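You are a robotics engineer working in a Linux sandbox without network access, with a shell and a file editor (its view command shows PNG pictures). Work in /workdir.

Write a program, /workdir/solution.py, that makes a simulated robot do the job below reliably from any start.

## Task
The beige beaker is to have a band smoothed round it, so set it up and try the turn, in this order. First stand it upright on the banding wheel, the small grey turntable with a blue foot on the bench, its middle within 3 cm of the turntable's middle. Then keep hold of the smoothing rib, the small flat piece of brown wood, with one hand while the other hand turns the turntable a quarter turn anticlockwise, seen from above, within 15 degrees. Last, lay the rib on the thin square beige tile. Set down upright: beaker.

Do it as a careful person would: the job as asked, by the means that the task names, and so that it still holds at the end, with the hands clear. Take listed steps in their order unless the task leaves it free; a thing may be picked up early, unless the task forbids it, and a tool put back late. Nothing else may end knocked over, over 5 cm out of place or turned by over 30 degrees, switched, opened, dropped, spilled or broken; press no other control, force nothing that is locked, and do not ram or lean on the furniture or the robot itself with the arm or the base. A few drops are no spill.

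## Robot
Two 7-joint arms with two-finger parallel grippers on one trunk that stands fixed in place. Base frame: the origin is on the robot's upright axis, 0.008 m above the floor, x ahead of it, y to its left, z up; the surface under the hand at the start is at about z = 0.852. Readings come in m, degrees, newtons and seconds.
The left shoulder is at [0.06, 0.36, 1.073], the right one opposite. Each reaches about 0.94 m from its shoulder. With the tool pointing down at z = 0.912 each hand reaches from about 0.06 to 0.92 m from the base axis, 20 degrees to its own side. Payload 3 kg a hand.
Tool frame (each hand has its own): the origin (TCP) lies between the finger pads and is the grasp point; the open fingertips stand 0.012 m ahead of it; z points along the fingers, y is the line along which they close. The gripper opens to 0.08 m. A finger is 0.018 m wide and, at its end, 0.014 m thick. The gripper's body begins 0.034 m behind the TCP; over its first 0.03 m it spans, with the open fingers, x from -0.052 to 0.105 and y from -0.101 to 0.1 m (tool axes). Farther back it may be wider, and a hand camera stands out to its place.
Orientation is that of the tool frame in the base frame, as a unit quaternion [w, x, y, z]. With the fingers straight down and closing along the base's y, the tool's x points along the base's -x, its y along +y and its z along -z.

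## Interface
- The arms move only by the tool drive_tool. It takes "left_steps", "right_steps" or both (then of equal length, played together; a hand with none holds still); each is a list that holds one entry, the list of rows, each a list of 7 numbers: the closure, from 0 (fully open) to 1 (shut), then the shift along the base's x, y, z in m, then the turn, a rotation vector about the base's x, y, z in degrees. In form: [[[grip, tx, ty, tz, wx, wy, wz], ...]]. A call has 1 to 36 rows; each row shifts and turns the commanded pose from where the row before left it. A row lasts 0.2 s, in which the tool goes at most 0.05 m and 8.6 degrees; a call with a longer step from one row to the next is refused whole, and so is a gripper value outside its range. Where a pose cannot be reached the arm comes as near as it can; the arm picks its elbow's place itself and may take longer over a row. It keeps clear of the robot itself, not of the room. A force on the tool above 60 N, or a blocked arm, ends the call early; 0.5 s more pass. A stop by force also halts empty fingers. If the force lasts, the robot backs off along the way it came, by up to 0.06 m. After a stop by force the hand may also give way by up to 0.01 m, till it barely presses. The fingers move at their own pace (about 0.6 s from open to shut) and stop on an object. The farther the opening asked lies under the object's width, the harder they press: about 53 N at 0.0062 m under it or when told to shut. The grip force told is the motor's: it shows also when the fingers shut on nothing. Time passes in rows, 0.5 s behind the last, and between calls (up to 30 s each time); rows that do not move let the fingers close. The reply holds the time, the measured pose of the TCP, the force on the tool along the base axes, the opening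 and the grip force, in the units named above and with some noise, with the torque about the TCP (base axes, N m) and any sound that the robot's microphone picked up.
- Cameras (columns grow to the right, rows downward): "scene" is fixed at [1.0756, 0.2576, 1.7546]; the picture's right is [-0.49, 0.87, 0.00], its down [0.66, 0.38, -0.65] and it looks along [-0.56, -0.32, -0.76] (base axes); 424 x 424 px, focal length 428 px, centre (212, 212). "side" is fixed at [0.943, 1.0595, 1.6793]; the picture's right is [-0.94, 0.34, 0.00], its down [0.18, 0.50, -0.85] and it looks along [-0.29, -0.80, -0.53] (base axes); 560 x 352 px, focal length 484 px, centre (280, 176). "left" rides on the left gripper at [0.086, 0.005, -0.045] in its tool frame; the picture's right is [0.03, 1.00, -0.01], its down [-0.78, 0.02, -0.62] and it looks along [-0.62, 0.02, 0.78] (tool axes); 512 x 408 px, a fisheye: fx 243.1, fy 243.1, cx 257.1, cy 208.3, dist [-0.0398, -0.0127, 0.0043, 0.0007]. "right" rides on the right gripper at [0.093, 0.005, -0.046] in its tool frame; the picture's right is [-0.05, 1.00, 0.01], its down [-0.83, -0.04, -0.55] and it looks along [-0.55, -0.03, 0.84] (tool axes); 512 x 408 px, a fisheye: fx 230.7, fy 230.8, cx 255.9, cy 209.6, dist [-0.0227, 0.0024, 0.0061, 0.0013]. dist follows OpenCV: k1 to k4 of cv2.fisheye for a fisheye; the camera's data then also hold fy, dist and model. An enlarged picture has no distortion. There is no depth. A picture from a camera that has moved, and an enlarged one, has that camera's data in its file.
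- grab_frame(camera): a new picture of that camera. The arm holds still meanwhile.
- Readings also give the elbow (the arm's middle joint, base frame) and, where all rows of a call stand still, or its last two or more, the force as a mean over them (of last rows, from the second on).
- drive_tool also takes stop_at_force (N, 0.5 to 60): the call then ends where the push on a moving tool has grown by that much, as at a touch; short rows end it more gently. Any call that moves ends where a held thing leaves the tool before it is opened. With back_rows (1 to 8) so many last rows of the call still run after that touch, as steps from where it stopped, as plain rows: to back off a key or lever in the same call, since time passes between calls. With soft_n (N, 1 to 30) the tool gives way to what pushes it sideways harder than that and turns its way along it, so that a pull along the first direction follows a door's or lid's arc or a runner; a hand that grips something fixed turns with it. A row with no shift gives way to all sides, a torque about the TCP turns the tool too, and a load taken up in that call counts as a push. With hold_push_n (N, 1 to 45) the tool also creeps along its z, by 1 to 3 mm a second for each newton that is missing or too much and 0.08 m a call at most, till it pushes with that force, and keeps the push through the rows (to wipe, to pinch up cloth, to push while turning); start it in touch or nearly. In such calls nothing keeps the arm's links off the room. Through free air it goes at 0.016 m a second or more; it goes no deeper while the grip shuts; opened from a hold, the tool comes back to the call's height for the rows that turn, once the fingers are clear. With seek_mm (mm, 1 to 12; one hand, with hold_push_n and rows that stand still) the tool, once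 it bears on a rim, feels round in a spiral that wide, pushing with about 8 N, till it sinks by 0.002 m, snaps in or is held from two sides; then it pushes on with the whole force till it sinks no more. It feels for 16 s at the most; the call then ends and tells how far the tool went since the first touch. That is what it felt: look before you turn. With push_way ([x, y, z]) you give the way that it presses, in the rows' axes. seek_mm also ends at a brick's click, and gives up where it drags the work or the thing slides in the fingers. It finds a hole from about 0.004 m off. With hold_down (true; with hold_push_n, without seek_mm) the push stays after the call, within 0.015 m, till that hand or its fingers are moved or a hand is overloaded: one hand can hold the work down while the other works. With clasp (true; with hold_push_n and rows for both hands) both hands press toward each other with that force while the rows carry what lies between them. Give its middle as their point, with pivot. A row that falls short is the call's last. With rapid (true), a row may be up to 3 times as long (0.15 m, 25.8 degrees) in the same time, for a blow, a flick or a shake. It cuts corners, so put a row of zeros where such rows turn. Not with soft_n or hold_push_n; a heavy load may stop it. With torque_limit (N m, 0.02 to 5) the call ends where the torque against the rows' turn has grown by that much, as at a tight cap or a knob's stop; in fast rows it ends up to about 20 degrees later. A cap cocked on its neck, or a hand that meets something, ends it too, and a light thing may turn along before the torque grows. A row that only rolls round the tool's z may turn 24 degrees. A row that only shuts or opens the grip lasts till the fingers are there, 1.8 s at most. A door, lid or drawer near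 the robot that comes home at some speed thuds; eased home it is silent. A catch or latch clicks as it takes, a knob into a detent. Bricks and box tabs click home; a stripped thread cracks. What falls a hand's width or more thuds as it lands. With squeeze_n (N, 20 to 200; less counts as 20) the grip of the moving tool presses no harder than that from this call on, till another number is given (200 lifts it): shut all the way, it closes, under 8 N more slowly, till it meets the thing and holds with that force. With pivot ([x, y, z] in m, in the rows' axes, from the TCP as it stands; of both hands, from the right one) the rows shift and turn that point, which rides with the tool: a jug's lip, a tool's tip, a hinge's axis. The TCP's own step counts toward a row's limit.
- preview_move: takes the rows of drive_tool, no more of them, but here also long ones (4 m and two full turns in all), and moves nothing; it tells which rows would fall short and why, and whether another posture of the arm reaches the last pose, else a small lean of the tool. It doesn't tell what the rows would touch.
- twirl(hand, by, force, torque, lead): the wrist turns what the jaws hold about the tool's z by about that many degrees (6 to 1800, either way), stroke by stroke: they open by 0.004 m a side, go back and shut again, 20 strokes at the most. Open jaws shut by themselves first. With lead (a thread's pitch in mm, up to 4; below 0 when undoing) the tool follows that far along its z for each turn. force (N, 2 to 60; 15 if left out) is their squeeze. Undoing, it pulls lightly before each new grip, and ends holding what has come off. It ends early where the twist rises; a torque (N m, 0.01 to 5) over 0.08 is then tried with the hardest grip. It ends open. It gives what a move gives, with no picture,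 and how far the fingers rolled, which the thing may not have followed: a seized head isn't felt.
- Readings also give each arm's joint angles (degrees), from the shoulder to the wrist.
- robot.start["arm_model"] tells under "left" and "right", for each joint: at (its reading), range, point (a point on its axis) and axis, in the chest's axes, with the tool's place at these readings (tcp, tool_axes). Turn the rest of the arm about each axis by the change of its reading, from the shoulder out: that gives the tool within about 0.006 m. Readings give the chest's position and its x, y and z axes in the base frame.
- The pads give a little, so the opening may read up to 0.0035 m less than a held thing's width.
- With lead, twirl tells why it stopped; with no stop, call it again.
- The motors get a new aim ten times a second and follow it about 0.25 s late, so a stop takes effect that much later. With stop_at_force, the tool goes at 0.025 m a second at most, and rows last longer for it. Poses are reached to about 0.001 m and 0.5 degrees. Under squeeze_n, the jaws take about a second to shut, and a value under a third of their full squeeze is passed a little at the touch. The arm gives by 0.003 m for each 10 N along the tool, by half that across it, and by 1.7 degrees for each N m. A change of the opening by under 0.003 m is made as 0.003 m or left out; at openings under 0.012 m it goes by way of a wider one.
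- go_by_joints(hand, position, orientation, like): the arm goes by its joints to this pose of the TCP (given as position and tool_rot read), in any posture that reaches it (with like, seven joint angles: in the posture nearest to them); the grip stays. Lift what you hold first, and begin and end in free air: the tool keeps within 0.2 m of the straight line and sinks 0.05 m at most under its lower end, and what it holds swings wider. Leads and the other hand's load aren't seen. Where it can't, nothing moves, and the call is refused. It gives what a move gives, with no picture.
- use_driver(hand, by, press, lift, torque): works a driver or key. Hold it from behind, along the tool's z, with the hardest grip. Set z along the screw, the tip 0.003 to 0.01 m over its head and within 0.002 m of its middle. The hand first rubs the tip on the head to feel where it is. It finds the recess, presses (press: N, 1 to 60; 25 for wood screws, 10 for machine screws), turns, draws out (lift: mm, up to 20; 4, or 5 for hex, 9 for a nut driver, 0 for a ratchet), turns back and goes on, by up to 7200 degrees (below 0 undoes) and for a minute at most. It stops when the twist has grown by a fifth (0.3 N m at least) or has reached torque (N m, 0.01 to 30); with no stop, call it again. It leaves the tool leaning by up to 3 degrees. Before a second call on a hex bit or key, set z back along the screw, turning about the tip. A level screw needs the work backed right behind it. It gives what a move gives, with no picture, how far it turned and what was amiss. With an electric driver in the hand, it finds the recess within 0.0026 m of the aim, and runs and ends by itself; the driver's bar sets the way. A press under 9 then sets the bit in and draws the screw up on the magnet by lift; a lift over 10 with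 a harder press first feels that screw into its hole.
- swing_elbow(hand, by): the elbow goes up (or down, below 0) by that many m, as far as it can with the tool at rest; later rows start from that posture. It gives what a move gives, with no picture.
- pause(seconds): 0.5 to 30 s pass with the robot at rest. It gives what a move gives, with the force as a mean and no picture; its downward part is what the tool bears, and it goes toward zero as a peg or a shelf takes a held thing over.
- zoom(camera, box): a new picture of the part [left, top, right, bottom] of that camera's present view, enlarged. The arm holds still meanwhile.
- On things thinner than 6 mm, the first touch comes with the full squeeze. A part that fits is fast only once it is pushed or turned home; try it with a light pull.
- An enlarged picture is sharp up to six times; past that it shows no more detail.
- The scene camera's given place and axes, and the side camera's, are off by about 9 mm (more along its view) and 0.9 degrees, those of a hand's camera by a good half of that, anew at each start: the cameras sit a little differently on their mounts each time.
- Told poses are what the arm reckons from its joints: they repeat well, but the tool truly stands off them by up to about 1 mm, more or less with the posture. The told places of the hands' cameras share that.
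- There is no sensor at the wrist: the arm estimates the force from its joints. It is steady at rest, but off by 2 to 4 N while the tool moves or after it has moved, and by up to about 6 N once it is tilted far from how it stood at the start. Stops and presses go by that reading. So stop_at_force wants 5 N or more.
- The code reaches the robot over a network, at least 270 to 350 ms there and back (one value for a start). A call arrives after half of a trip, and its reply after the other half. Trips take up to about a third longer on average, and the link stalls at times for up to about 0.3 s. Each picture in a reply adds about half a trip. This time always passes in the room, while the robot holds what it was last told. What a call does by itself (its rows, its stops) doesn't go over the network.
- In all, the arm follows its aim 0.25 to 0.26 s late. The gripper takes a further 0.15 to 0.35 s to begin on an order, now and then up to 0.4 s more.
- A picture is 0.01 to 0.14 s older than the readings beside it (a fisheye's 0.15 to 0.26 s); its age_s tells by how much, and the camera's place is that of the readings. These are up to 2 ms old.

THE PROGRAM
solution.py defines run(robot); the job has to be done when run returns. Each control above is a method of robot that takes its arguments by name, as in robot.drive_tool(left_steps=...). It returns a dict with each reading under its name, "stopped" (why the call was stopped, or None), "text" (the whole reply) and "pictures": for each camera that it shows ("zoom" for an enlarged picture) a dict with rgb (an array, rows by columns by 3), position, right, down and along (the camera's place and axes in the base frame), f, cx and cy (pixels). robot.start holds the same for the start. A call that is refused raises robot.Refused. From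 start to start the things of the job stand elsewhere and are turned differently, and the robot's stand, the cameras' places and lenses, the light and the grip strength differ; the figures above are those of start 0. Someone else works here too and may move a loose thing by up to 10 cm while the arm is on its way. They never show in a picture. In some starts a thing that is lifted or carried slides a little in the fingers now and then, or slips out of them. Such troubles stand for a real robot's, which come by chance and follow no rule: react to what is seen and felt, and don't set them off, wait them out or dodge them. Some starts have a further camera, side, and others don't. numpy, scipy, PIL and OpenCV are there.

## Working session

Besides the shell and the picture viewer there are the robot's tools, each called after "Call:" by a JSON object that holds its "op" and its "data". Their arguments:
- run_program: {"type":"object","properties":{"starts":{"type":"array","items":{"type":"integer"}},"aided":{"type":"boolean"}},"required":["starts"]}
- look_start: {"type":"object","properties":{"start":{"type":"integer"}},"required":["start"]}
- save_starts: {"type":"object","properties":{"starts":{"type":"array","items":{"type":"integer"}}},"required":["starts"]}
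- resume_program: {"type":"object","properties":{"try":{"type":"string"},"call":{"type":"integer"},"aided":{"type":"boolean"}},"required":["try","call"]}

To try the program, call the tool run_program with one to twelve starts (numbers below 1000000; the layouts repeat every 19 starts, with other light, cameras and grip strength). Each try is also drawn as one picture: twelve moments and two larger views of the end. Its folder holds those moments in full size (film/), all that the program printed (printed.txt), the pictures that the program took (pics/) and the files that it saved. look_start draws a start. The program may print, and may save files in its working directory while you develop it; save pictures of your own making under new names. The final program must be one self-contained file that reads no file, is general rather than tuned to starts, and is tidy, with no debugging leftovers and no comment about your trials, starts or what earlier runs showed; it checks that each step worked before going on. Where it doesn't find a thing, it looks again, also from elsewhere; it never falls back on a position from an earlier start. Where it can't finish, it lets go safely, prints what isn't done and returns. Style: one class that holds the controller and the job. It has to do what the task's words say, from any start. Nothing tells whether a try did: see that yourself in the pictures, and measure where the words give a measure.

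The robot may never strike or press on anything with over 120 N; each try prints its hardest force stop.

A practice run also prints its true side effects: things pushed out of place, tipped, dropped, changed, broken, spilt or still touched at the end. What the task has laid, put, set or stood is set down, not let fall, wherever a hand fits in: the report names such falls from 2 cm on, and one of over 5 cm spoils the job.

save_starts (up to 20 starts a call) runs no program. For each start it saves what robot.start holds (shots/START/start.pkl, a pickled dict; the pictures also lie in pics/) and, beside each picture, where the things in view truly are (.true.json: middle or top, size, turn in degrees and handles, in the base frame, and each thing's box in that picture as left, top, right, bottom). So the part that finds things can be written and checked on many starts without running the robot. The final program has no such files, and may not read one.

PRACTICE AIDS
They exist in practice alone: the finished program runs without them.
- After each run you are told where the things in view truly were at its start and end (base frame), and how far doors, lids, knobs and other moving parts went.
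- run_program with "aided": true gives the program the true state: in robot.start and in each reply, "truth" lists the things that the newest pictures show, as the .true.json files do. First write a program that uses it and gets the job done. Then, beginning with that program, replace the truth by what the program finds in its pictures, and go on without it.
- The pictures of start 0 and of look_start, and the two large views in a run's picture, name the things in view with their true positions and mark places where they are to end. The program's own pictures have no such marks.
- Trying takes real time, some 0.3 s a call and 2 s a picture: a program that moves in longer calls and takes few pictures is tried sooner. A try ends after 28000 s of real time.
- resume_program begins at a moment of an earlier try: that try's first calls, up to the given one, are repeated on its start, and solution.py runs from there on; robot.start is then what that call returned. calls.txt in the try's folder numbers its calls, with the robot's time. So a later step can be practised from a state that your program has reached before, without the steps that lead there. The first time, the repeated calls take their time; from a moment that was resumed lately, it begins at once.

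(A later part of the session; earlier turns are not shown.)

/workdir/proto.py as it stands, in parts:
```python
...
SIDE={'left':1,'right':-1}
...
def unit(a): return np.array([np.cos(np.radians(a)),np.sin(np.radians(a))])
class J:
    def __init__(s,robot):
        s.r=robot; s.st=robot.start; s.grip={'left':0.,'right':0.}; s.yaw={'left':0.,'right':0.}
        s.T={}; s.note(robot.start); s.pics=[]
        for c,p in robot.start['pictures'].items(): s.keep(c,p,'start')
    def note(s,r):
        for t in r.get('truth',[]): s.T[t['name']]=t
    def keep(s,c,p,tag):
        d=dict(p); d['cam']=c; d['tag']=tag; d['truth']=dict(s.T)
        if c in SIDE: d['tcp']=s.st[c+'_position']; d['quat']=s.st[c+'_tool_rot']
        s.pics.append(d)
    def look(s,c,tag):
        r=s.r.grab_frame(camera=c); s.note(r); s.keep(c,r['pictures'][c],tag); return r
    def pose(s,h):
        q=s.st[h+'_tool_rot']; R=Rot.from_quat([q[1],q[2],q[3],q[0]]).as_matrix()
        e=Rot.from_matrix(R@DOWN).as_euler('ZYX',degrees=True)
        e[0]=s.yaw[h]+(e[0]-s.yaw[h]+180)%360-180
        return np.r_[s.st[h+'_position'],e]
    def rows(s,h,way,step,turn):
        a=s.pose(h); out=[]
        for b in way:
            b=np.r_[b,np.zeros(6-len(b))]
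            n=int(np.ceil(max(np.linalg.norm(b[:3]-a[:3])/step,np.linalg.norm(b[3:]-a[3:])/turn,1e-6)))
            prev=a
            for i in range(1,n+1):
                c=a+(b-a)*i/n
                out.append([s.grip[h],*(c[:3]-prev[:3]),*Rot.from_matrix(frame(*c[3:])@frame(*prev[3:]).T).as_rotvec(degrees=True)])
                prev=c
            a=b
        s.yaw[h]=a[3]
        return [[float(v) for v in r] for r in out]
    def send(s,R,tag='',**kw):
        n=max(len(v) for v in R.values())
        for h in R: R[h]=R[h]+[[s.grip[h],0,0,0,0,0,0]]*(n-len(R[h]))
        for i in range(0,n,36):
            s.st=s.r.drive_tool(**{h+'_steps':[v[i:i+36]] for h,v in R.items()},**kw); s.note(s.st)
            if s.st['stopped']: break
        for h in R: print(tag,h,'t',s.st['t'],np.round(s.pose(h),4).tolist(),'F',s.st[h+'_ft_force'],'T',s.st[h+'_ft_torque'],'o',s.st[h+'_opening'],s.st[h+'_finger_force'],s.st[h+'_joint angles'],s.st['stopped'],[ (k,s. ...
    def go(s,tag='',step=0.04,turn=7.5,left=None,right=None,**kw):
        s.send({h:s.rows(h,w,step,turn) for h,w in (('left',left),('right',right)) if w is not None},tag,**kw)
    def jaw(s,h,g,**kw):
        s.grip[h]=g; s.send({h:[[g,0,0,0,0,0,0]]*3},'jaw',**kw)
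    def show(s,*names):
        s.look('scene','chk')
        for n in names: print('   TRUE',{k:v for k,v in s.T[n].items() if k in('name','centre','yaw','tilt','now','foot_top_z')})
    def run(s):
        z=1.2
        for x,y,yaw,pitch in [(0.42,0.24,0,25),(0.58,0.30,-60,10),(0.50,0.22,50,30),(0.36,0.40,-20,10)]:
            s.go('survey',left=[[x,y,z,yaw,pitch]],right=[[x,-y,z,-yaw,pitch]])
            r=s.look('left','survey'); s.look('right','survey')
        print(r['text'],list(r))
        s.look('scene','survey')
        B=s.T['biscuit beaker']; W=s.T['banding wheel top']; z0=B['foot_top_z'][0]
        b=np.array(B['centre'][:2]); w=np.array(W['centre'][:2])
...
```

View /workdir/pics/a.png

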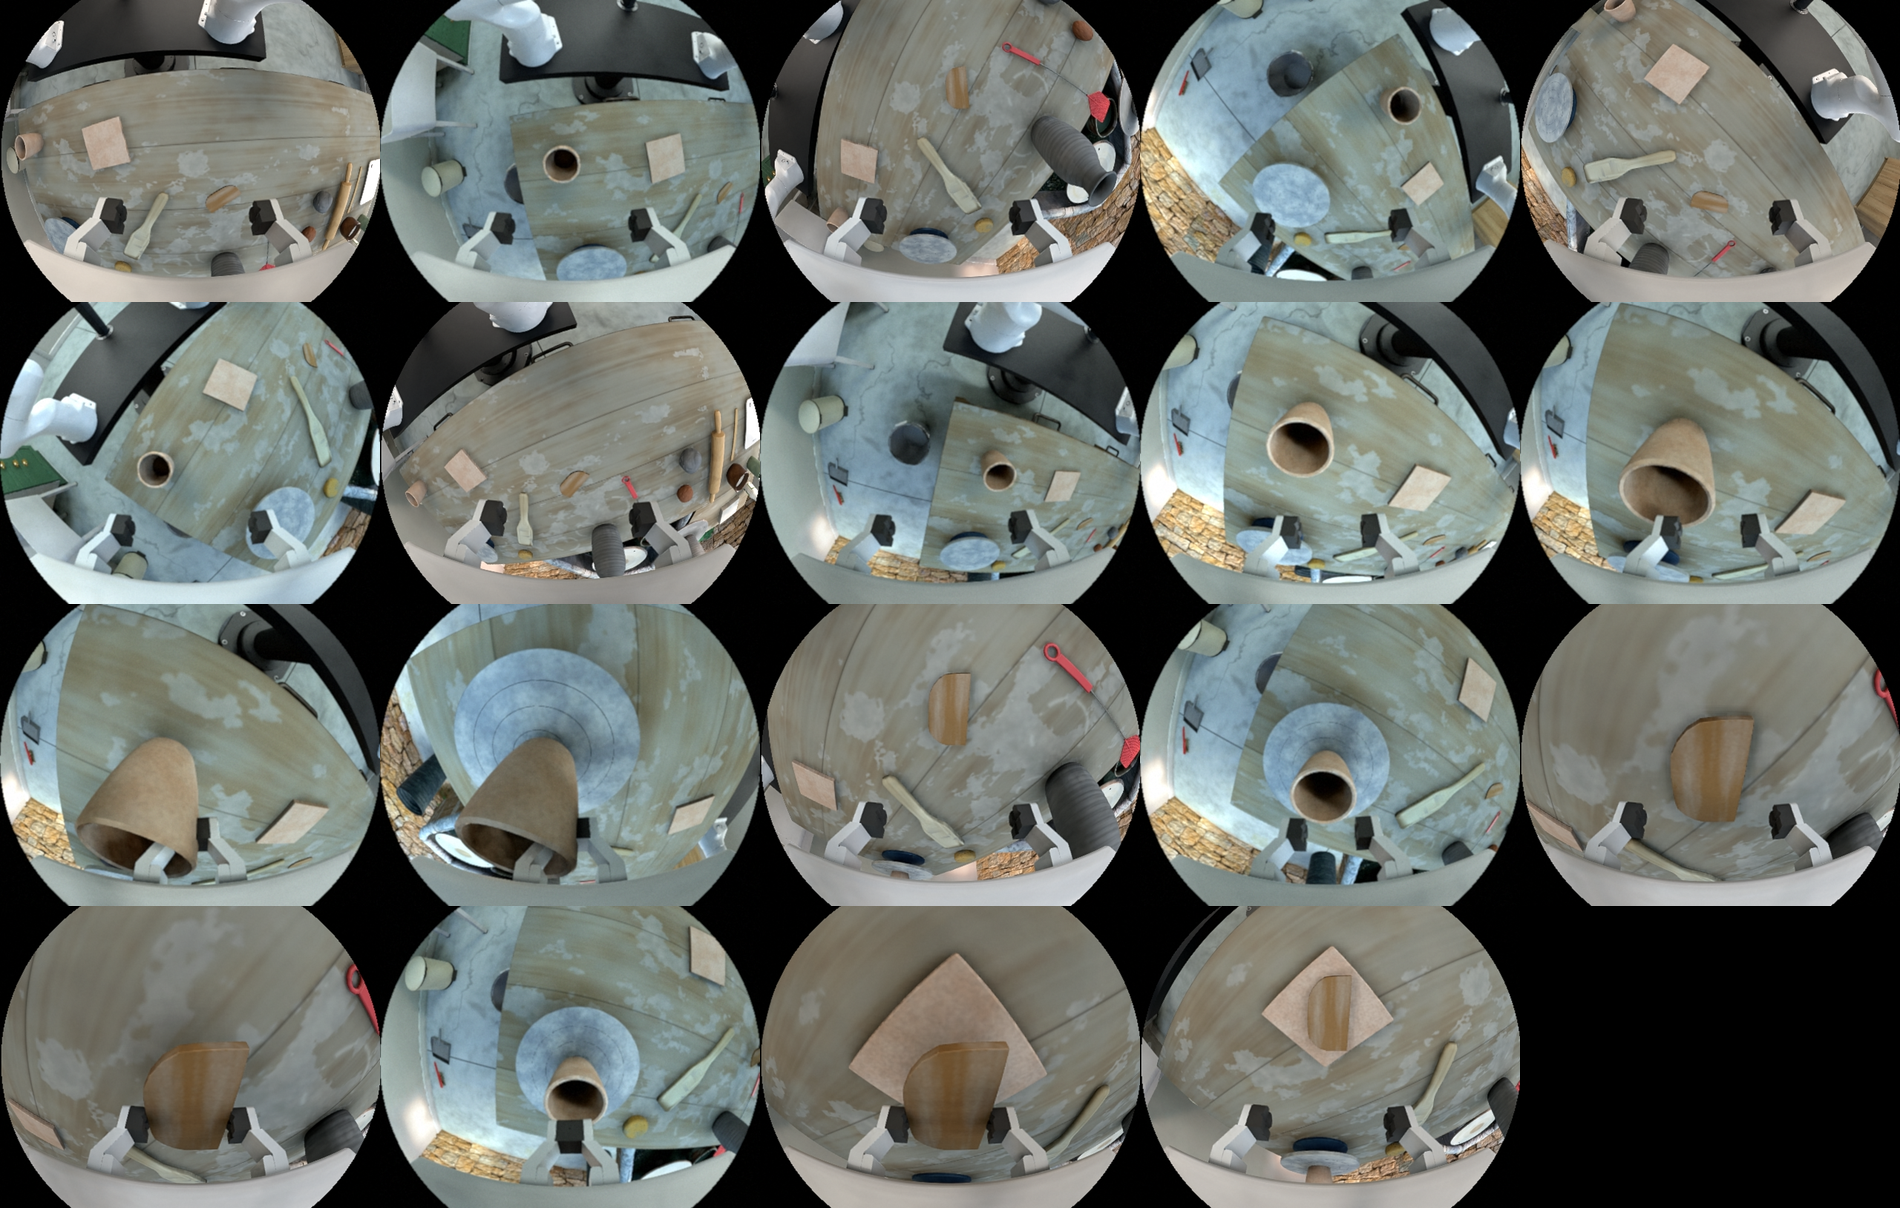

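```bash
cd /workdir; python3 - <<'EOF'
s=open('proto.py').read()
head=s[:s.index("    def run(s):")]
head=head.replace("class J:","LOG=open('log.txt','w')\ndef print(*a): LOG.write(' '.join(str(x) for x in a)+'\\n'); LOG.flush()\nclass J:")
head=head.replace("s.T={}; s.note","s.cmd={h:s.pose(h) for h in SIDE}; s.T={}; s.note")
head=head.replace("a=s.pose(h); out=[]","a=s.cmd[h]; out=[]").replace("s.yaw[h]=a[3]","s.yaw[h]=a[3]; s.cmd[h]=a")
head=head.replace("            if s.st['stopped']: break","            if s.st['stopped'] or 'out of reach' in s.st['text']:\n                for h in R: s.cmd[h]=s.pose(h)\n                break")
head=head.replace("d['tcp']=","d['opening']=s.st[c+'_opening']; d['tcp']=")
head=head.replace("s.st['stopped'],[ (k,s.st[k]) for k in s.st if k not in s.r.start and 'allow' not in k]","[(k,s.st[k]) for k in s.st if k not in s.r.start and 'allow' not in k and 'mean' not in k]")
body='''    def xy(s,n): return np.array(s.T[n]['centre'][:2])
    def true(s,*names):
        for n in names: print('   TRUE',{k:v for k,v in s.T[n].items() if k in('name','centre','yaw','tilt','now','foot_top_z')})
    def run(s):
        z=1.2; ALL=('biscuit beaker','banding wheel top','wooden rib','large biscuit tile')
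        s.true(*ALL)
        for l,r in [((0.45,0.24,z,0,25),(0.45,-0.16,z,0,25)),((0.54,0.30,z,40,25),(0.58,-0.12,z,-40,25)),((0.60,0.32,z,-60,5),(0.66,-0.2,z,60,5))]:
            s.go('survey',left=[l],right=[r])
            s.look('left','survey'); s.look('right','survey')
        s.true(*ALL)
        z0=s.T['biscuit beaker']['foot_top_z'][0]
        sh=np.array([0.06,-0.36]); bear=lambda p,sh=sh:np.degrees(np.arctan2(*(p-sh)[::-1]))
        s.grip['right']=0.5
        for k in range(3):
            b=s.xy('biscuit beaker')
            yaw=bear(b)+(20 if np.linalg.norm(b-sh)>0.42 else -80)
            g=b+0.0355*unit(yaw+90)
            s.go('over',right=[[*g,z0+0.2,yaw,0,-5]],left=[[0.42,0.5,1.2]]); s.look('right','beaker'); s.true(*ALL)
            if np.linalg.norm(b-s.xy('biscuit beaker'))>0.002: continue
            s.go('over',right=[[*g,z0+0.13,yaw,0,-5]]); s.look('right','beaker'); s.true('biscuit beaker')
            if np.linalg.norm(b-s.xy('biscuit beaker'))<0.002: break
        s.go('down',right=[[*g,z0+0.077,yaw,0,-5]],stop_at_force=8)
        s.jaw('right',1,squeeze_n=60)
        s.go('lift',right=[[*g,z0+0.077+0.03,yaw,0,-5]],step=0.015)
        s.look('right','held'); s.true('biscuit beaker')
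        w=s.xy('banding wheel top')
        yaw2=bear(w)+70
        g2=w+0.0355*unit(yaw2+90)
        s.go('carry',right=[[*g,z0+0.077+0.085,yaw,0,-5],[*g2,z0+0.077+0.085,yaw2,0,-5]],step=0.03)
        s.look('right','held'); s.show(*ALL)
        if s.st['right_opening']<0.002:
            s.go('up',right=[s.cmd['right']+[0,0,0.1,0,0,0]]); s.look('right','dropped'); s.show(*ALL); return
        s.go('set',right=[[*g2,z0+0.077+0.055,yaw2,0,-5]],step=0.003,stop_at_force=6)
        s.jaw('right',0.6)
        s.go('up',right=[[*g2,z0+0.22,yaw2,0]],step=0.02); s.look('right','onwheel')
        s.true('biscuit beaker','banding wheel top')
        az=bear(w)
        view=[*(w-0.075*unit(az)),z0+0.2,az,0]
        s.grip['right']=1
        for k in range(3):
            Rb=s.T['wooden rib']; c=s.xy('wooden rib'); ry=(Rb['yaw']+90+20)%180-90-20
            s.go('overrib',left=[[*c,z0+0.16,ry,0]],right=[view]); s.look('left','rib'); s.true('wooden rib')
            if np.linalg.norm(c-s.xy('wooden rib'))>0.002: continue
            s.go('overrib',left=[[*c,z0+0.05,ry,0]]); s.look('left','rib'); s.true('wooden rib')
            if np.linalg.norm(c-s.xy('wooden rib'))<0.002: break
        s.look('right','wheel')
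        s.go('touch',left=[[*c,z0+0.004,ry,0]],step=0.003,stop_at_force=6)
        s.go('back',left=[s.cmd['left']+[0,0,0.001,0,0,0]])
        s.jaw('left',1,squeeze_n=60)
        s.go('lift',left=[[*c,z0+0.05,ry,0]],step=0.015)
        s.look('left','ribheld'); s.true('wooden rib')
        def at(a,h): return [*(w-0.094*unit(az+a)),h,az+a,-18]
        s.go('pre',right=[at(-45,z0+0.2),at(-45,z0+0.063+0.035)]); s.look('right','wheel'); s.true(*ALL)
        s.go('touch',right=[at(-45,z0+0.063)],step=0.003,stop_at_force=6)
        h=s.pose('right')[2]-0.003
        s.go('press',right=[at(-45,h)])
        s.go('turn',right=[at(-45*np.cos(a),h) for a in np.linspace(0,np.pi,30)[1:]])
        s.look('right','wheel');s.true('banding wheel top')
        s.go('up',right=[at(45,h+0.03)],step=0.005); s.look('right','wheel')
        s.true('banding wheel top')
        s.go('view',right=[at(45,z0+0.2),view]); s.look('right','wheel')
        s.true(*ALL)
        s.go('park',right=[[0.45,-0.45,1.2,0,0]])
        if s.st['left_opening']<0.03: s.show(*ALL); return
        t=s.xy('large biscuit tile')
        if np.linalg.norm(t-[0.06,0.36])>0.785: return
        ty=bear(w,t)
        s.go('tile',left=[[*c,z0+0.09,ry,0],[*t,z0+0.09,ty,0]],step=0.03); s.look('left','tile'); s.true(*ALL)
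        if np.linalg.norm(t-s.xy('large biscuit tile'))>0.002: return
        s.go('set',left=[[*t,z0+0.015,ty,0]],step=0.004,stop_at_force=6)
        s.jaw('left',0.1)
        s.go('up',left=[[*t,z0+0.12,ty,0]]); s.look('left','ribontile')
        s.true(*ALL)
def run(robot):
    j=J(robot)
    try: j.run()
    finally: pickle.dump(j.pics,open('pics.pkl','wb'))
'''
open('solution.py','w').write(head+body)
open('proto2.py','w').write(head+body)
EOF
```

```text
(no output)
```

Call:
{"op": "run_program", "data": {"starts": [1,2,3,4,5,6,7,8,9,10,11,13], "aided": true}}

```text
start 1: the program ran to its end; ended at 89 s after 51 calls; force stops 0; side effects: none; picture: runs/004_start1/film.png
truly, at the start (base frame, m): biscuit beaker middle [0.354, 0.004, 0.909], turned -31.0 degrees; banding wheel top [0.777, -0.201, 0.925], turned -82.0 degrees; wooden rib middle [0.541, 0.346, 0.864], turned -149.0 degrees; banding wheel top middle [0.777, -0.201, 0.917], turned to -0.0 degrees (shut 0.0, open 360.0); large biscuit tile middle [0.593, -0.077, 0.867], turned -93.0 degrees; wooden paddle middle [0.702, 0.151, 0.869], turned -37.0 degrees; banding wheel middle [0.777, -0.201, 0.882], turned -82.0 degrees; slim clay bottle middle [0.872, 0.371, 0.991]
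truly, at the end (base frame, m): biscuit beaker middle [0.775, -0.204, 0.972], turned 71.0 degrees; banding wheel top [0.777, -0.201, 0.925], turned 8.0 degrees; wooden rib middle [0.593, -0.077, 0.875], turned 147.0 degrees; banding wheel top middle [0.777, -0.201, 0.917], turned to 90.0 degrees (shut 0.0, open 360.0); large biscuit tile middle [0.593, -0.077, 0.867], turned -93.0 degrees; banding wheel middle [0.777, -0.201, 0.882], turned -82.0 degrees; wooden paddle middle [0.702, 0.151, 0.869], turned -37.0 degrees; tile drawer middle [0.459, -0.027, 0.731], slid to 0.0 (shut 0.0, open 0.32); round throwing sponge middle [0.903, -0.006, 0.875]
truly, parts that move: banding wheel top turns from 0 (shut) to 360 (open) degrees: -0 at the start, -0.6 to 90.4 on the way, 90 at the end; tile drawer slides from 0 (shut) to 320 (open) mm: 0 at the start, 0 to 0 on the way, 0 at the end; stamp drawer slides from 0 (shut) to 320 (open) mm: 51.5 at the start, 51.5 to 51.5 on the way, 51.5 at the end

start 2: the program ran to its end; ended at 97 s after 55 calls; force stops 0; side effects: none; picture: runs/004_start2/film.png
truly, at the start (base frame, m): biscuit beaker middle [0.337, 0.193, 0.906], turned -135.0 degrees; banding wheel top [0.783, -0.083, 0.921], turned -95.0 degrees; wooden rib middle [0.406, 0.328, 0.861], turned -15.0 degrees; banding wheel top middle [0.783, -0.083, 0.914], turned to -0.0 degrees (shut 0.0, open 360.0); large biscuit tile middle [0.509, -0.069, 0.863], turned 113.0 degrees; wooden paddle middle [0.676, 0.236, 0.866], turned 16.0 degrees; slim clay bottle middle [0.826, 0.479, 0.987]; banding wheel middle [0.783, -0.083, 0.879], turned -95.0 degrees
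truly, at the end (base frame, m): biscuit beaker middle [0.783, -0.083, 0.969], turned -36.0 degrees; banding wheel top [0.783, -0.083, 0.921], turned -5.0 degrees; wooden rib middle [0.502, -0.068, 0.872], turned -1.0 degrees; banding wheel top middle [0.783, -0.083, 0.914], turned to 90.1 degrees (shut 0.0, open 360.0); large biscuit tile middle [0.509, -0.069, 0.863], turned 113.0 degrees; tile drawer middle [0.453, 0.043, 0.727], slid to 0.0 (shut 0.0, open 0.32); banding wheel middle [0.783, -0.083, 0.879], turned -95.0 degrees; wooden paddle middle [0.676, 0.236, 0.866], turned 16.0 degrees; round throwing sponge middle [0.894, 0.107, 0.872]
truly, parts that move: banding wheel top turns from 0 (shut) to 360 (open) degrees: -0 at the start, -0.2 to 90.6 on the way, 90.1 at the end; tile drawer slides from 0 (shut) to 320 (open) mm: 0 at the start, 0 to 0 on the way, 0 at the end; stamp drawer slides from 0 (shut) to 320 (open) mm: 0 at the start, 0 to 0 on the way, 0 at the end

start 3: the program ran to its end; ended at 88 s after 51 calls; force stops 0; side effects: none; picture: runs/004_start3/film.png
truly, at the start (base frame, m): biscuit beaker middle [0.297, -0.252, 0.9], turned -131.0 degrees; banding wheel top [0.73, -0.235, 0.916], turned -84.0 degrees; wooden rib middle [0.525, 0.331, 0.856], turned -116.0 degrees; banding wheel top middle [0.73, -0.235, 0.908], turned to -0.0 degrees (shut 0.0, open 360.0); large biscuit tile middle [0.54, -0.123, 0.858], turned -21.0 degrees; banding wheel middle [0.73, -0.235, 0.874], turned -84.0 degrees; wooden paddle middle [0.765, 0.102, 0.861], turned 29.0 degrees; slim clay bottle middle [0.835, 0.331, 0.982]
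truly, at the end (base frame, m): biscuit beaker middle [0.73, -0.237, 0.964], turned 94.0 degrees; banding wheel top [0.73, -0.235, 0.916], turned 6.0 degrees; wooden rib middle [0.539, -0.125, 0.867], turned 150.0 degrees; banding wheel top middle [0.73, -0.235, 0.908], turned to 90.0 degrees (shut 0.0, open 360.0); large biscuit tile middle [0.541, -0.125, 0.858], turned -21.0 degrees; banding wheel middle [0.73, -0.235, 0.874], turned -84.0 degrees; tile drawer middle [0.425, -0.07, 0.722], slid to 0.0 (shut 0.0, open 0.32); round throwing sponge middle [0.87, -0.045, 0.867]; wooden paddle middle [0.765, 0.102, 0.861], turned 29.0 degrees
truly, parts that move: banding wheel top turns from 0 (shut) to 360 (open) degrees: -0 at the start, -0.4 to 90.3 on the way, 90 at the end; tile drawer slides from 0 (shut) to 320 (open) mm: 0 at the start, 0 to 0 on the way, 0 at the end; stamp drawer slides from 0 (shut) to 320 (open) mm: 0 at the start, 0 to 0 on the way, 0 at the end

start 4: the program ran to its end; ended at 89 s after 55 calls; force stops 0; side effects: none; picture: runs/004_start4/film.png
truly, at the start (base frame, m): biscuit beaker middle [0.325, -0.029, 0.918], turned 0.0 degrees; banding wheel top [0.757, -0.139, 0.933], turned -79.0 degrees; wooden rib middle [0.554, -0.005, 0.873], turned -157.0 degrees; banding wheel top middle [0.757, -0.139, 0.925], turned to -0.0 degrees (shut 0.0, open 360.0); large biscuit tile middle [0.72, 0.035, 0.875], turned 171.0 degrees; wooden paddle middle [0.751, 0.226, 0.878], turned 24.0 degrees; slim clay bottle middle [0.839, 0.419, 0.999]
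truly, at the end (base frame, m): biscuit beaker middle [0.754, -0.137, 0.981], turned 28.0 degrees; banding wheel top [0.757, -0.139, 0.933], turned -78.0 degrees; wooden rib middle [0.72, 0.034, 0.884], turned 103.0 degrees; banding wheel top middle [0.757, -0.139, 0.925], turned to 1.7 degrees (shut 0.0, open 360.0); large biscuit tile middle [0.72, 0.035, 0.875], turned 171.0 degrees; round throwing sponge middle [0.882, 0.043, 0.884]; banding wheel middle [0.757, -0.139, 0.891], turned -79.0 degrees; wooden paddle middle [0.751, 0.226, 0.878], turned 24.0 degrees; tile drawer middle [0.438, 0.008, 0.739], slid to 0.0 (shut 0.0, open 0.32); slim clay bottle middle [0.839, 0.419, 0.999]
truly, parts that move: banding wheel top turns from 0 (shut) to 360 (open) degrees: -0 at the start, -0 to 1.7 on the way, 1.7 at the end; tile drawer slides from 0 (shut) to 320 (open) mm: 0 at the start, 0 to 0 on the way, 0 at the end

start 5: the program ran to its end; ended at 92 s after 55 calls; force stops 0; side effects: none; picture: runs/004_start5/film.png
truly, at the start (base frame, m): biscuit beaker middle [0.354, -0.108, 0.913], turned -173.0 degrees; banding wheel top [0.785, -0.228, 0.929], turned -100.0 degrees; wooden rib middle [0.359, 0.335, 0.868], turned -159.0 degrees; banding wheel top middle [0.785, -0.228, 0.921], turned to -0.0 degrees (shut 0.0, open 360.0); large biscuit tile middle [0.62, -0.163, 0.871], turned -5.0 degrees; slim clay bottle middle [0.886, 0.331, 0.995]; wooden paddle middle [0.807, 0.102, 0.873], turned 19.0 degrees
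truly, at the end (base frame, m): biscuit beaker middle [0.783, -0.23, 0.977], turned 48.0 degrees; banding wheel top [0.785, -0.228, 0.929], turned -10.0 degrees; wooden rib middle [0.618, -0.163, 0.88], turned 158.0 degrees; banding wheel top middle [0.785, -0.228, 0.921], turned to 89.9 degrees (shut 0.0, open 360.0); large biscuit tile middle [0.621, -0.164, 0.871], turned -4.0 degrees; banding wheel middle [0.785, -0.228, 0.886], turned -100.0 degrees; tile drawer middle [0.414, -0.071, 0.735], slid to 0.0622 (shut 0.0, open 0.32); round throwing sponge middle [0.921, -0.045, 0.88]; wooden paddle middle [0.807, 0.102, 0.873], turned 19.0 degrees
truly, parts that move: banding wheel top turns from 0 (shut) to 360 (open) degrees: -0 at the start, -1 to 90.2 on the way, 89.9 at the end; tile drawer slides from 0 (shut) to 320 (open) mm: 62.2 at the start, 62.2 to 62.2 on the way, 62.2 at the end; stamp drawer slides from 0 (shut) to 320 (open) mm: 0 at the start, 0 to 0 on the way, 0 at the end

start 6: the program ran to its end; ended at 85 s after 51 calls; force stops 0; side effects: none; picture: runs/004_start6/film.png
truly, at the start (base frame, m): biscuit beaker middle [0.425, 0.021, 0.912], turned 31.0 degrees; banding wheel top [0.719, -0.306, 0.928], turned -74.0 degrees; wooden rib middle [0.529, 0.312, 0.867], turned -160.0 degrees; banding wheel top middle [0.719, -0.306, 0.92], turned to -0.0 degrees (shut 0.0, open 360.0); large biscuit tile middle [0.618, -0.136, 0.87], turned 166.0 degrees; wooden paddle middle [0.726, 0.042, 0.872], turned -14.0 degrees; banding wheel middle [0.719, -0.306, 0.885], turned -74.0 degrees
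truly, at the end (base frame, m): biscuit beaker middle [0.718, -0.307, 0.975], turned 129.0 degrees; banding wheel top [0.719, -0.306, 0.928], turned 14.0 degrees; wooden rib middle [0.618, -0.135, 0.878], turned 121.0 degrees; banding wheel top middle [0.719, -0.306, 0.92], turned to 88.3 degrees (shut 0.0, open 360.0); large biscuit tile middle [0.618, -0.136, 0.87], turned 166.0 degrees; banding wheel middle [0.719, -0.306, 0.885], turned -74.0 degrees; wooden paddle middle [0.726, 0.042, 0.872], turned -14.0 degrees; round throwing sponge middle [0.842, -0.121, 0.878]; slim clay bottle middle [0.827, 0.257, 0.994]
truly, parts that move: banding wheel top turns from 0 (shut) to 360 (open) degrees: -0 at the start, -1.2 to 89.3 on the way, 88.3 at the end

start 7: the program ran to its end; ended at 89 s after 51 calls; force stops 0; side effects: none; picture: runs/004_start7/film.png
truly, at the start (base frame, m): biscuit beaker middle [0.366, 0.125, 0.9], turned -8.0 degrees; banding wheel top [0.794, -0.105, 0.915], turned -80.0 degrees; wooden rib middle [0.511, 0.145, 0.855], turned -130.0 degrees; banding wheel top middle [0.794, -0.105, 0.908], turned to -0.0 degrees (shut 0.0, open 360.0); large biscuit tile middle [0.726, 0.092, 0.858], turned 83.0 degrees; wooden paddle middle [0.802, 0.228, 0.86], turned -16.0 degrees; banding wheel middle [0.794, -0.105, 0.873], turned -80.0 degrees
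truly, at the end (base frame, m): biscuit beaker middle [0.793, -0.108, 0.963], turned 95.0 degrees; banding wheel top [0.794, -0.105, 0.915], turned 10.0 degrees; wooden rib middle [0.724, 0.091, 0.866], turned 110.0 degrees; banding wheel top middle [0.794, -0.105, 0.908], turned to 90.1 degrees (shut 0.0, open 360.0); large biscuit tile middle [0.726, 0.091, 0.858], turned 84.0 degrees; wooden paddle middle [0.802, 0.228, 0.86], turned -16.0 degrees; banding wheel middle [0.794, -0.105, 0.873], turned -80.0 degrees; round throwing sponge middle [0.949, 0.082, 0.866]; tile drawer middle [0.503, 0.09, 0.721], slid to 0.0 (shut 0.0, open 0.32); slim clay bottle middle [0.942, 0.46, 0.982]
truly, parts that move: banding wheel top turns from 0 (shut) to 360 (open) degrees: -0 at the start, -0 to 90.3 on the way, 90.1 at the end; tile drawer slides from 0 (shut) to 320 (open) mm: 0 at the start, 0 to 0 on the way, 0 at the end

start 8: the program ran to its end; ended at 32 s after 23 calls; force stops 0; side effects: biscuit beaker tipped; biscuit beaker was dropped, not set down; biscuit beaker was let fall 10 cm into its place; picture: runs/004_start8/film.png
truly, at the start (base frame, m): biscuit beaker middle [0.447, -0.173, 0.913], turned 147.0 degrees; banding wheel top [0.812, -0.159, 0.928], turned -83.0 degrees; wooden rib middle [0.516, 0.427, 0.868], turned -26.0 degrees; banding wheel top middle [0.812, -0.159, 0.921], turned to -0.0 degrees (shut 0.0, open 360.0); large biscuit tile middle [0.464, 0.082, 0.871], turned 9.0 degrees; wooden paddle middle [0.724, 0.152, 0.873], turned 22.0 degrees
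truly, at the end (base frame, m): biscuit beaker middle [0.45, -0.109, 0.9], turned -127.0 degrees; banding wheel top [0.812, -0.159, 0.928], turned -83.0 degrees; wooden rib middle [0.516, 0.427, 0.868], turned -26.0 degrees; banding wheel top middle [0.812, -0.159, 0.921], turned to -0.0 degrees (shut 0.0, open 360.0); large biscuit tile middle [0.464, 0.082, 0.871], turned 9.0 degrees; banding wheel middle [0.812, -0.159, 0.886], turned -83.0 degrees; grey clay ball middle [0.624, 0.749, 0.895]
truly, parts that move: banding wheel top turns from 0 (shut) to 360 (open) degrees: -0 at the start, -0 to -0 on the way, -0 at the end; tile drawer slides from 0 (shut) to 320 (open) mm: 0 at the start, 0 to 0 on the way, 0 at the end

start 9: the program ran to its end; ended at 92 s after 55 calls; force stops 0; side effects: none; picture: runs/004_start9/film.png
truly, at the start (base frame, m): biscuit beaker middle [0.323, 0.171, 0.906], turned 132.0 degrees; banding wheel top [0.74, -0.143, 0.922], turned -79.0 degrees; wooden rib middle [0.561, 0.376, 0.861], turned -175.0 degrees; banding wheel top middle [0.74, -0.143, 0.914], turned to -0.0 degrees (shut 0.0, open 360.0); large biscuit tile middle [0.529, 0.0, 0.864], turned 112.0 degrees; banding wheel middle [0.74, -0.143, 0.879], turned -79.0 degrees; wooden paddle middle [0.727, 0.15, 0.866], turned -73.0 degrees; slim clay bottle middle [0.844, 0.417, 0.988]
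truly, at the end (base frame, m): biscuit beaker middle [0.74, -0.144, 0.97], turned -134.0 degrees; banding wheel top [0.74, -0.143, 0.922], turned 10.0 degrees; wooden rib middle [0.528, 0.001, 0.872], turned 146.0 degrees; banding wheel top middle [0.74, -0.143, 0.914], turned to 89.6 degrees (shut 0.0, open 360.0); large biscuit tile middle [0.529, 0.0, 0.864], turned 112.0 degrees; wooden paddle middle [0.727, 0.15, 0.866], turned -73.0 degrees; banding wheel middle [0.74, -0.143, 0.879], turned -79.0 degrees; round throwing sponge middle [0.871, 0.04, 0.872]
truly, parts that move: banding wheel top turns from 0 (shut) to 360 (open) degrees: -0 at the start, -0.5 to 90.3 on the way, 89.6 at the end; tile drawer slides from 0 (shut) to 320 (open) mm: 0 at the start, 0 to 0 on the way, 0 at the end; stamp drawer slides from 0 (shut) to 320 (open) mm: 0 at the start, 0 to 0 on the way, 0 at the end

start 10: the program ran to its end; ended at 91 s after 51 calls; force stops 0; side effects: none; picture: runs/004_start10/film.png
truly, at the start (base frame, m): biscuit beaker middle [0.339, 0.117, 0.904], turned -75.0 degrees; banding wheel top [0.765, -0.137, 0.92], turned -76.0 degrees; wooden rib middle [0.646, 0.472, 0.86], turned -56.0 degrees; banding wheel top middle [0.765, -0.137, 0.912], turned to -0.0 degrees (shut 0.0, open 360.0); large biscuit tile middle [0.558, -0.132, 0.862], turned -39.0 degrees; banding wheel middle [0.765, -0.137, 0.878], turned -76.0 degrees; wooden paddle middle [0.69, 0.238, 0.865], turned 21.0 degrees
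truly, at the end (base frame, m): biscuit beaker middle [0.763, -0.138, 0.968], turned 15.0 degrees; banding wheel top [0.765, -0.137, 0.92], turned 14.0 degrees; wooden rib middle [0.464, -0.122, 0.871], turned -2.0 degrees; banding wheel top middle [0.765, -0.137, 0.912], turned to 90.2 degrees (shut 0.0, open 360.0); large biscuit tile middle [0.467, -0.122, 0.862], turned -39.0 degrees; banding wheel middle [0.765, -0.137, 0.878], turned -76.0 degrees
truly, parts that move: banding wheel top turns from 0 (shut) to 360 (open) degrees: -0 at the start, -0 to 90.5 on the way, 90.2 at the end; tile drawer slides from 0 (shut) to 320 (open) mm: 0 at the start, 0 to 0 on the way, 0 at the end

start 11: the program ran to its end; ended at 91 s after 51 calls; force stops 0; side effects: none; picture: runs/004_start11/film.png
truly, at the start (base frame, m): biscuit beaker middle [0.397, 0.125, 0.905], turned -129.0 degrees; banding wheel top [0.823, -0.209, 0.92], turned -81.0 degrees; wooden rib middle [0.643, 0.343, 0.86], turned 89.0 degrees; banding wheel top middle [0.823, -0.209, 0.912], turned to -0.0 degrees (shut 0.0, open 360.0); large biscuit tile middle [0.629, -0.174, 0.862], turned -79.0 degrees; wooden paddle middle [0.717, 0.153, 0.864], turned 41.0 degrees
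truly, at the end (base frame, m): biscuit beaker middle [0.823, -0.211, 0.968], turned -32.0 degrees; banding wheel top [0.823, -0.209, 0.92], turned 9.0 degrees; wooden rib middle [0.627, -0.174, 0.871], turned 170.0 degrees; banding wheel top middle [0.823, -0.209, 0.912], turned to 90.0 degrees (shut 0.0, open 360.0); large biscuit tile middle [0.629, -0.174, 0.862], turned -79.0 degrees; banding wheel middle [0.823, -0.209, 0.878], turned -81.0 degrees; tile drawer middle [0.509, -0.068, 0.726], slid to 0.0 (shut 0.0, open 0.32); round throwing sponge middle [0.951, -0.014, 0.871]; wooden paddle middle [0.717, 0.153, 0.864], turned 41.0 degrees
truly, parts that move: banding wheel top turns from 0 (shut) to 360 (open) degrees: -0 at the start, -0.3 to 90.1 on the way, 90 at the end; stamp drawer slides from 0 (shut) to 320 (open) mm: 31.5 at the start, 31.5 to 31.5 on the way, 31.5 at the end; tile drawer slides from 0 (shut) to 320 (open) mm: 0 at the start, 0 to 0 on the way, 0 at the end

start 13: the program ran to its end; ended at 73 s after 45 calls; force stops 0; side effects: rib is still touched; picture: runs/004_start13/film.png
truly, at the start (base frame, m): biscuit beaker middle [0.386, 0.133, 0.907], turned -65.0 degrees; banding wheel top [0.786, -0.241, 0.922], turned -99.0 degrees; wooden rib middle [0.52, 0.209, 0.862], turned -121.0 degrees; banding wheel top middle [0.786, -0.241, 0.915], turned to -0.0 degrees (shut 0.0, open 360.0); large biscuit tile middle [0.8, -0.079, 0.865], turned 169.0 degrees; banding wheel middle [0.786, -0.241, 0.88], turned -99.0 degrees; wooden paddle middle [0.727, 0.136, 0.867], turned 9.0 degrees; slim clay bottle middle [0.885, 0.322, 0.989]
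truly, at the end (base frame, m): biscuit beaker middle [0.786, -0.242, 0.97], turned 35.0 degrees; banding wheel top [0.786, -0.241, 0.922], turned -10.0 degrees; wooden rib middle [0.519, 0.208, 0.898], turned -121.0 degrees; banding wheel top middle [0.786, -0.241, 0.915], turned to 88.9 degrees (shut 0.0, open 360.0); large biscuit tile middle [0.8, -0.079, 0.865], turned 169.0 degrees; wooden paddle middle [0.727, 0.136, 0.867], turned 9.0 degrees; stamp drawer middle [0.471, 0.399, 0.728], slid to 0.0 (shut 0.0, open 0.32); tile drawer middle [0.429, -0.071, 0.728], slid to 0.0382 (shut 0.0, open 0.32); slim clay bottle middle [0.885, 0.322, 0.989]
truly, parts that move: banding wheel top turns from 0 (shut) to 360 (open) degrees: -0 at the start, -2 to 89.1 on the way, 88.9 at the end; tile drawer slides from 0 (shut) to 320 (open) mm: 38.2 at the start, 38.2 to 38.2 on the way, 38.2 at the end; stamp drawer slides from 0 (shut) to 320 (open) mm: 0 at the start, 0 to 0 on the way, 0 at the end
```

```bash
cd /workdir; cat > lg.sh <<'EOF'
sed -e 's/\[(.stopped in row \([0-9]*\).*changed by as much.*/TOUCH \1/' -e "s/'//g" -e 's/ T \[[^]]*\]//' -e 's/name: //' -e 's/centre: //' -e 's/, /,/g' $1
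EOF
echo 8; sh lg.sh runs/004_start8/log.txt | grep -v -e 'TRUE {[blw][aoa]' | tail -n 11 | cut -c1-420; echo 4;  sh lg.sh runs/004_start4/log.txt | grep -e '^pre' -e '^touch' -e '^turn' -e '^set'; echo; for s in 1 2 3 5 6 7 9 10 11 13; do echo $s;  sh lg.sh runs/004_start$s/log.txt | grep -e '^press' -e '^touch r' -e '^turn' | cut -c1-100; done
```

```text
8
   TRUE {biscuit beaker,[0.447,-0.173,0.913],yaw: 147.0,tilt: 0,foot_top_z: [0.865,0.961]}
over right t 17.3 [0.4205,-0.148,0.9959,45.8449,-0.1146,-5.0276] F [1.1,0.4,1.7] o 0.04 0.0 [9.6,-18.3,22.6,149.5,2.9,46.2,-16.5] []
   TRUE {biscuit beaker,[0.447,-0.173,0.913],yaw: 147.0,tilt: 0,foot_top_z: [0.865,0.961]}
down right t 20.9 [0.4212,-0.1481,0.9429,45.8402,-0.0092,-4.983] F [-0.2,0.7,4.2] o 0.04 0.1 [8.2,-11.3,24.1,152.3,-0.4,36.9,-13.5] []
jaw right t 23.0 [0.4212,-0.1482,0.9427,45.8449,-0.1146,-5.0276] F [-0.8,0.4,4.3] o 0.0058 65.0 [8.2,-11.4,24.1,152.3,-0.4,36.8,-13.5] []
lift right t 25.2 [0.4215,-0.1478,0.9718,45.8421,-0.0538,-4.8775] F [1.5,0.6,-1.2] o 0.0058 65.0 [9.2,-15.2,23.1,150.7,1.7,42.0,-15.4] []
   TRUE {biscuit beaker,[0.446,-0.171,0.942],yaw: 147.0,tilt: 0,foot_top_z: [0.894,0.99]}
carry right t 27.8 [0.5283,-0.1502,1.0271,57.5333,0.1871,-4.865] F [-0.9,-0.2,1.8] o 0.0 49.7 [6.9,-4.3,18.2,130.9,-3.7,50.8,-30.2] [(stopped in row 6 (right hand),the held thing left the tool; the commanded pose is now the measured one)]
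   TRUE {biscuit beaker,[0.45,-0.109,0.9],yaw: -127.0,tilt: 85,foot_top_z: [0.841,0.959]}
up right t 30.5 [0.5276,-0.1499,1.1276,57.4371,0.0825,-4.9225] F [0.9,0.3,0.8] o 0.0 49.5 [7.3,-10.1,17.3,121.7,-1.3,65.3,-32.5] []
   TRUE {biscuit beaker,[0.45,-0.109,0.9],yaw: -127.0,tilt: 85,foot_top_z: [0.841,0.959]}
4
set right t 34.4 [0.721,-0.1361,1.0112,87.2397,0.0332,-5.3532] F [0.8,1.3,-1.7] o 0.0072 56.7 [0.0,28.4,23.1,91.4,-15.2,58.0,-59.5] TOUCH 10
touch left t 49.8 [0.5548,-0.0048,0.8818,22.8446,0.0,0.0] F [-2.1,-0.1,0.7] o 0.0799 0.1 [13.8,27.9,23.7,112.6,-16.1,42.7,69.8] TOUCH 16
pre right t 58.1 [0.6759,-0.1064,1.0695,-19.8801,-15.5139,0.0351] F [0.8,1.1,-1.1] o 0.0 42.6 [15.6,15.2,10.0,102.2,-17.0,52.9,54.0] [(right hand out of reach,approached as far as the arm can,row 7 (row 7: the arm would meet the other arm; short by 0.01 m and 7.0 degrees))]
touch right t 59.9 [0.6759,-0.1066,1.0696,-19.764,-15.5166,0.0193] F [0.7,1.1,-1.1] o 0.0 42.4 [15.5,15.1,10.0,102.2,-16.9,52.9,53.8] [(right hand out of reach,approached as far as the arm can,row 2 (row 2: the arm would meet the other arm; short by 0.003 m and 0.0 degrees))]
press right t 61.0 [0.6759,-0.1066,1.0696,-19.764,-15.5166,0.0193] F [0.8,1.2,-1.2] o 0.0 42.1 [15.5,15.1,10.0,102.2,-16.9,52.9,53.8] [(right hand out of reach,approached as far as the arm can,row 1 (row 1: the arm would meet the other arm; short by 0.006 m and 4.0 degrees))]
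turn right t 62.2 [0.6759,-0.1066,1.0696,-19.764,-15.5166,0.0193] F [0.8,1.0,-1.0] o 0.0 42.5 [15.5,15.1,10.0,102.2,-16.9,52.9,53.8] [(right hand out of reach,approached as far as the arm can,row 1 (row 1: the arm would meet the other arm; short by 0.006 m and 4.0 degrees))]
set left t 85.0 [0.7207,0.0345,0.8925,-77.982,0.0891,-0.0721] F [-0.4,-0.1,1.2] o 0.048 56.5 [2.8,50.4,33.3,76.7,-28.7,61.4,-37.8] TOUCH 19

1
touch right t 57.5 [0.6975,-0.1505,0.9391,-32.5783,-18.0965,0.0139] F [0.7,-0.2,0.7] o 0.0 30.2 [20.
press right t 58.6 [0.6978,-0.1501,0.9391,-32.7162,-18.1681,0.1798] F [0.6,0.1,5.4] o 0.0 30.7 [20.7
turn right t 65.3 [0.7269,-0.2811,0.9393,57.1229,-17.9027,-0.3178] F [-1.8,2.0,4.2] o 0.0 30.5 [-25.
2
touch right t 64.8 [0.6967,-0.0442,0.9356,-23.7505,-17.9324,0.2466] F [0.7,1.2,-0.2] o 0.0 20.1 [29.
press right t 65.9 [0.6967,-0.0447,0.9356,-24.3569,-17.9298,0.3423] F [0.2,2.0,3.5] o 0.0 20.8 [29.4
turn right t 72.6 [0.745,-0.1684,0.9355,65.3727,-18.1061,-0.1309] F [1.4,0.5,4.8] o 0.0 21.0 [-15.3,
3
touch right t 57.2 [0.6533,-0.1816,0.93,-34.5678,-18.3464,0.2889] F [1.5,0.4,0.7] o 0.0 17.6 [12.4,1
press right t 58.2 [0.6531,-0.1821,0.9299,-34.5321,-18.0559,0.069] F [2.4,-0.4,6.4] o 0.0 17.8 [12.3
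turn right t 64.8 [0.6764,-0.3131,0.9301,55.5276,-17.9119,-0.0665] F [0.6,-0.3,7.2] o 0.0 17.2 [-35.
5
touch right t 61.1 [0.7071,-0.1734,0.9437,-34.3468,-17.666,0.5251] F [-0.6,1.1,-0.3] o 0.0 32.9 [16.
press right t 62.1 [0.7073,-0.1731,0.9437,-34.8848,-17.9826,-0.0205] F [-2.3,2.4,4.9] o 0.0 32.7 [16
turn right t 68.8 [0.7312,-0.3063,0.9434,55.1186,-18.1059,-0.1094] F [1.5,1.9,8.0] o 0.0 32.7 [-29.1
6
touch right t 55.3 [0.6462,-0.2455,0.9423,-40.3308,-18.1592,0.2962] F [0.1,0.7,0.0] o 0.0 24.9 [3.6,
press right t 56.3 [0.6475,-0.2439,0.9424,-40.1833,-18.2435,0.0547] F [-1.4,2.3,7.4] o 0.0 25.0 [3.8
turn right t 62.9 [0.659,-0.3776,0.9423,49.7418,-18.2823,-0.2335] F [0.4,1.5,5.1] o 0.0 24.9 [-36.4,
7
touch right t 58.1 [0.7091,-0.0632,0.9293,-25.5183,-17.9289,0.0475] F [0.9,0.1,0.6] o 0.0 21.7 [27.7
press right t 59.2 [0.7092,-0.0636,0.9293,-25.5409,-18.0143,0.1899] F [0.0,0.4,4.6] o 0.0 21.6 [27.6
turn right t 65.8 [0.753,-0.1898,0.9292,63.9734,-18.1682,-0.2277] F [1.2,-0.5,4.1] o 0.0 21.6 [-17.8
9
touch right t 61.3 [0.6569,-0.0988,0.9367,-27.2921,-17.7505,0.0469] F [-1.0,-1.0,-0.9] o 0.0 33.1 [2
press right t 62.4 [0.656,-0.1007,0.9368,-27.3244,-18.3446,0.0763] F [-1.7,-0.2,4.5] o 0.0 33.5 [26.
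turn right t 69.0 [0.6971,-0.2263,0.9367,62.8632,-18.361,0.247] F [-1.1,1.8,4.9] o 0.0 33.4 [-22.0,2
10
touch right t 57.5 [0.6826,-0.0934,0.9345,-27.5605,-17.9791,0.1442] F [0.5,-0.3,0.9] o 0.0 23.3 [24.
press right t 58.6 [0.6821,-0.094,0.9345,-27.5699,-18.199,0.201] F [1.6,-0.2,4.6] o 0.0 24.5 [24.6,2
turn right t 65.3 [0.7207,-0.2205,0.9343,62.3582,-17.9026,-0.2071] F [-1.3,1.1,5.7] o 0.0 24.7 [-22.
11
touch right t 59.2 [0.7454,-0.1563,0.935,-33.7904,-18.2698,0.0186] F [0.2,0.8,0.8] o 0.0 41.0 [19.9,
press right t 60.2 [0.7451,-0.1568,0.935,-33.8203,-18.4532,0.2019] F [0.5,1.3,4.9] o 0.0 42.0 [19.9,
turn right t 66.9 [0.7712,-0.2874,0.9347,56.0595,-17.9096,-0.1503] F [-2.1,2.1,4.8] o 0.0 41.5 [-24.
13
touch right t 56.1 [0.7098,-0.1855,0.9371,-35.2666,-17.6479,0.3011] F [1.0,1.4,0.3] o 0.0 39.7 [19.3
press right t 57.1 [0.71,-0.1862,0.9374,-35.7689,-18.3014,0.2263] F [1.4,0.0,4.8] o 0.0 40.0 [19.7,2
turn right t 63.7 [0.7315,-0.3177,0.9373,54.1778,-18.4242,-0.3776] F [1.7,-0.4,3.5] o 0.0 40.0 [-27.
```

```bash
cd /workdir; python3 - <<'EOF'
import ast,numpy as np
for s in [1,2,3,4,5,6,7,8,9,10,11,13]:
    last={};tag=''
    out=[]
    for l in open(f'runs/004_start{s}/log.txt'):
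        if 'TRUE' in l:
            d=ast.literal_eval(l[l.index('{'):]); n=d['name']
            if n in last and np.linalg.norm(np.array(d['centre'][:2])-last[n]['centre'][:2])>0.006 and tag.split()[0] not in('carry',) and not (n=='wooden rib' and tag.startswith('tile')):
                out.append(f"   MOVED {n} after {tag[:50]} {last[n]['centre']} {last[n].get('yaw')} -> {d['centre']} {d.get('yaw')}")
            if d.get('tilt',0)>1: out.append(f"   tilt {n} {d['tilt']} {tag[:8]} {d['foot_top_z']}")
            last[n]=d
        else: tag=l
    print(s,*out,sep='\n')
EOF
```

```text
1
2
   MOVED wooden rib after overrib left t 43.5 [0.4054, 0.3275, 0.9079, -14.9 [0.406, 0.328, 0.861] -15.0 -> [0.381, 0.274, 0.861] -15.0
3
4
   MOVED biscuit beaker after over right t 15.3 [0.2909, -0.0163, 1.0007, 71.258 [0.325, -0.029, 0.918] 0.0 -> [0.378, -0.08, 0.918] 1.0
5
   MOVED biscuit beaker after over right t 16.1 [0.3768, -0.0807, 0.9957, -39.55 [0.354, -0.108, 0.913] -173.0 -> [0.375, -0.181, 0.913] -173.0
6
7
8
   tilt biscuit beaker 85 carry ri [0.841, 0.959]
   tilt biscuit beaker 85 up right [0.841, 0.959]
9
   MOVED biscuit beaker after over right t 16.0 [0.2875, 0.1757, 0.9884, 83.4235 [0.323, 0.171, 0.906] 132.0 -> [0.297, 0.109, 0.906] 132.0
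10
   MOVED large biscuit tile after view right t 71.7 [0.6932, -0.1594, 1.0569, 17.361 [0.558, -0.132, 0.862] -39.0 -> [0.467, -0.122, 0.862] -39.0
11
13
```

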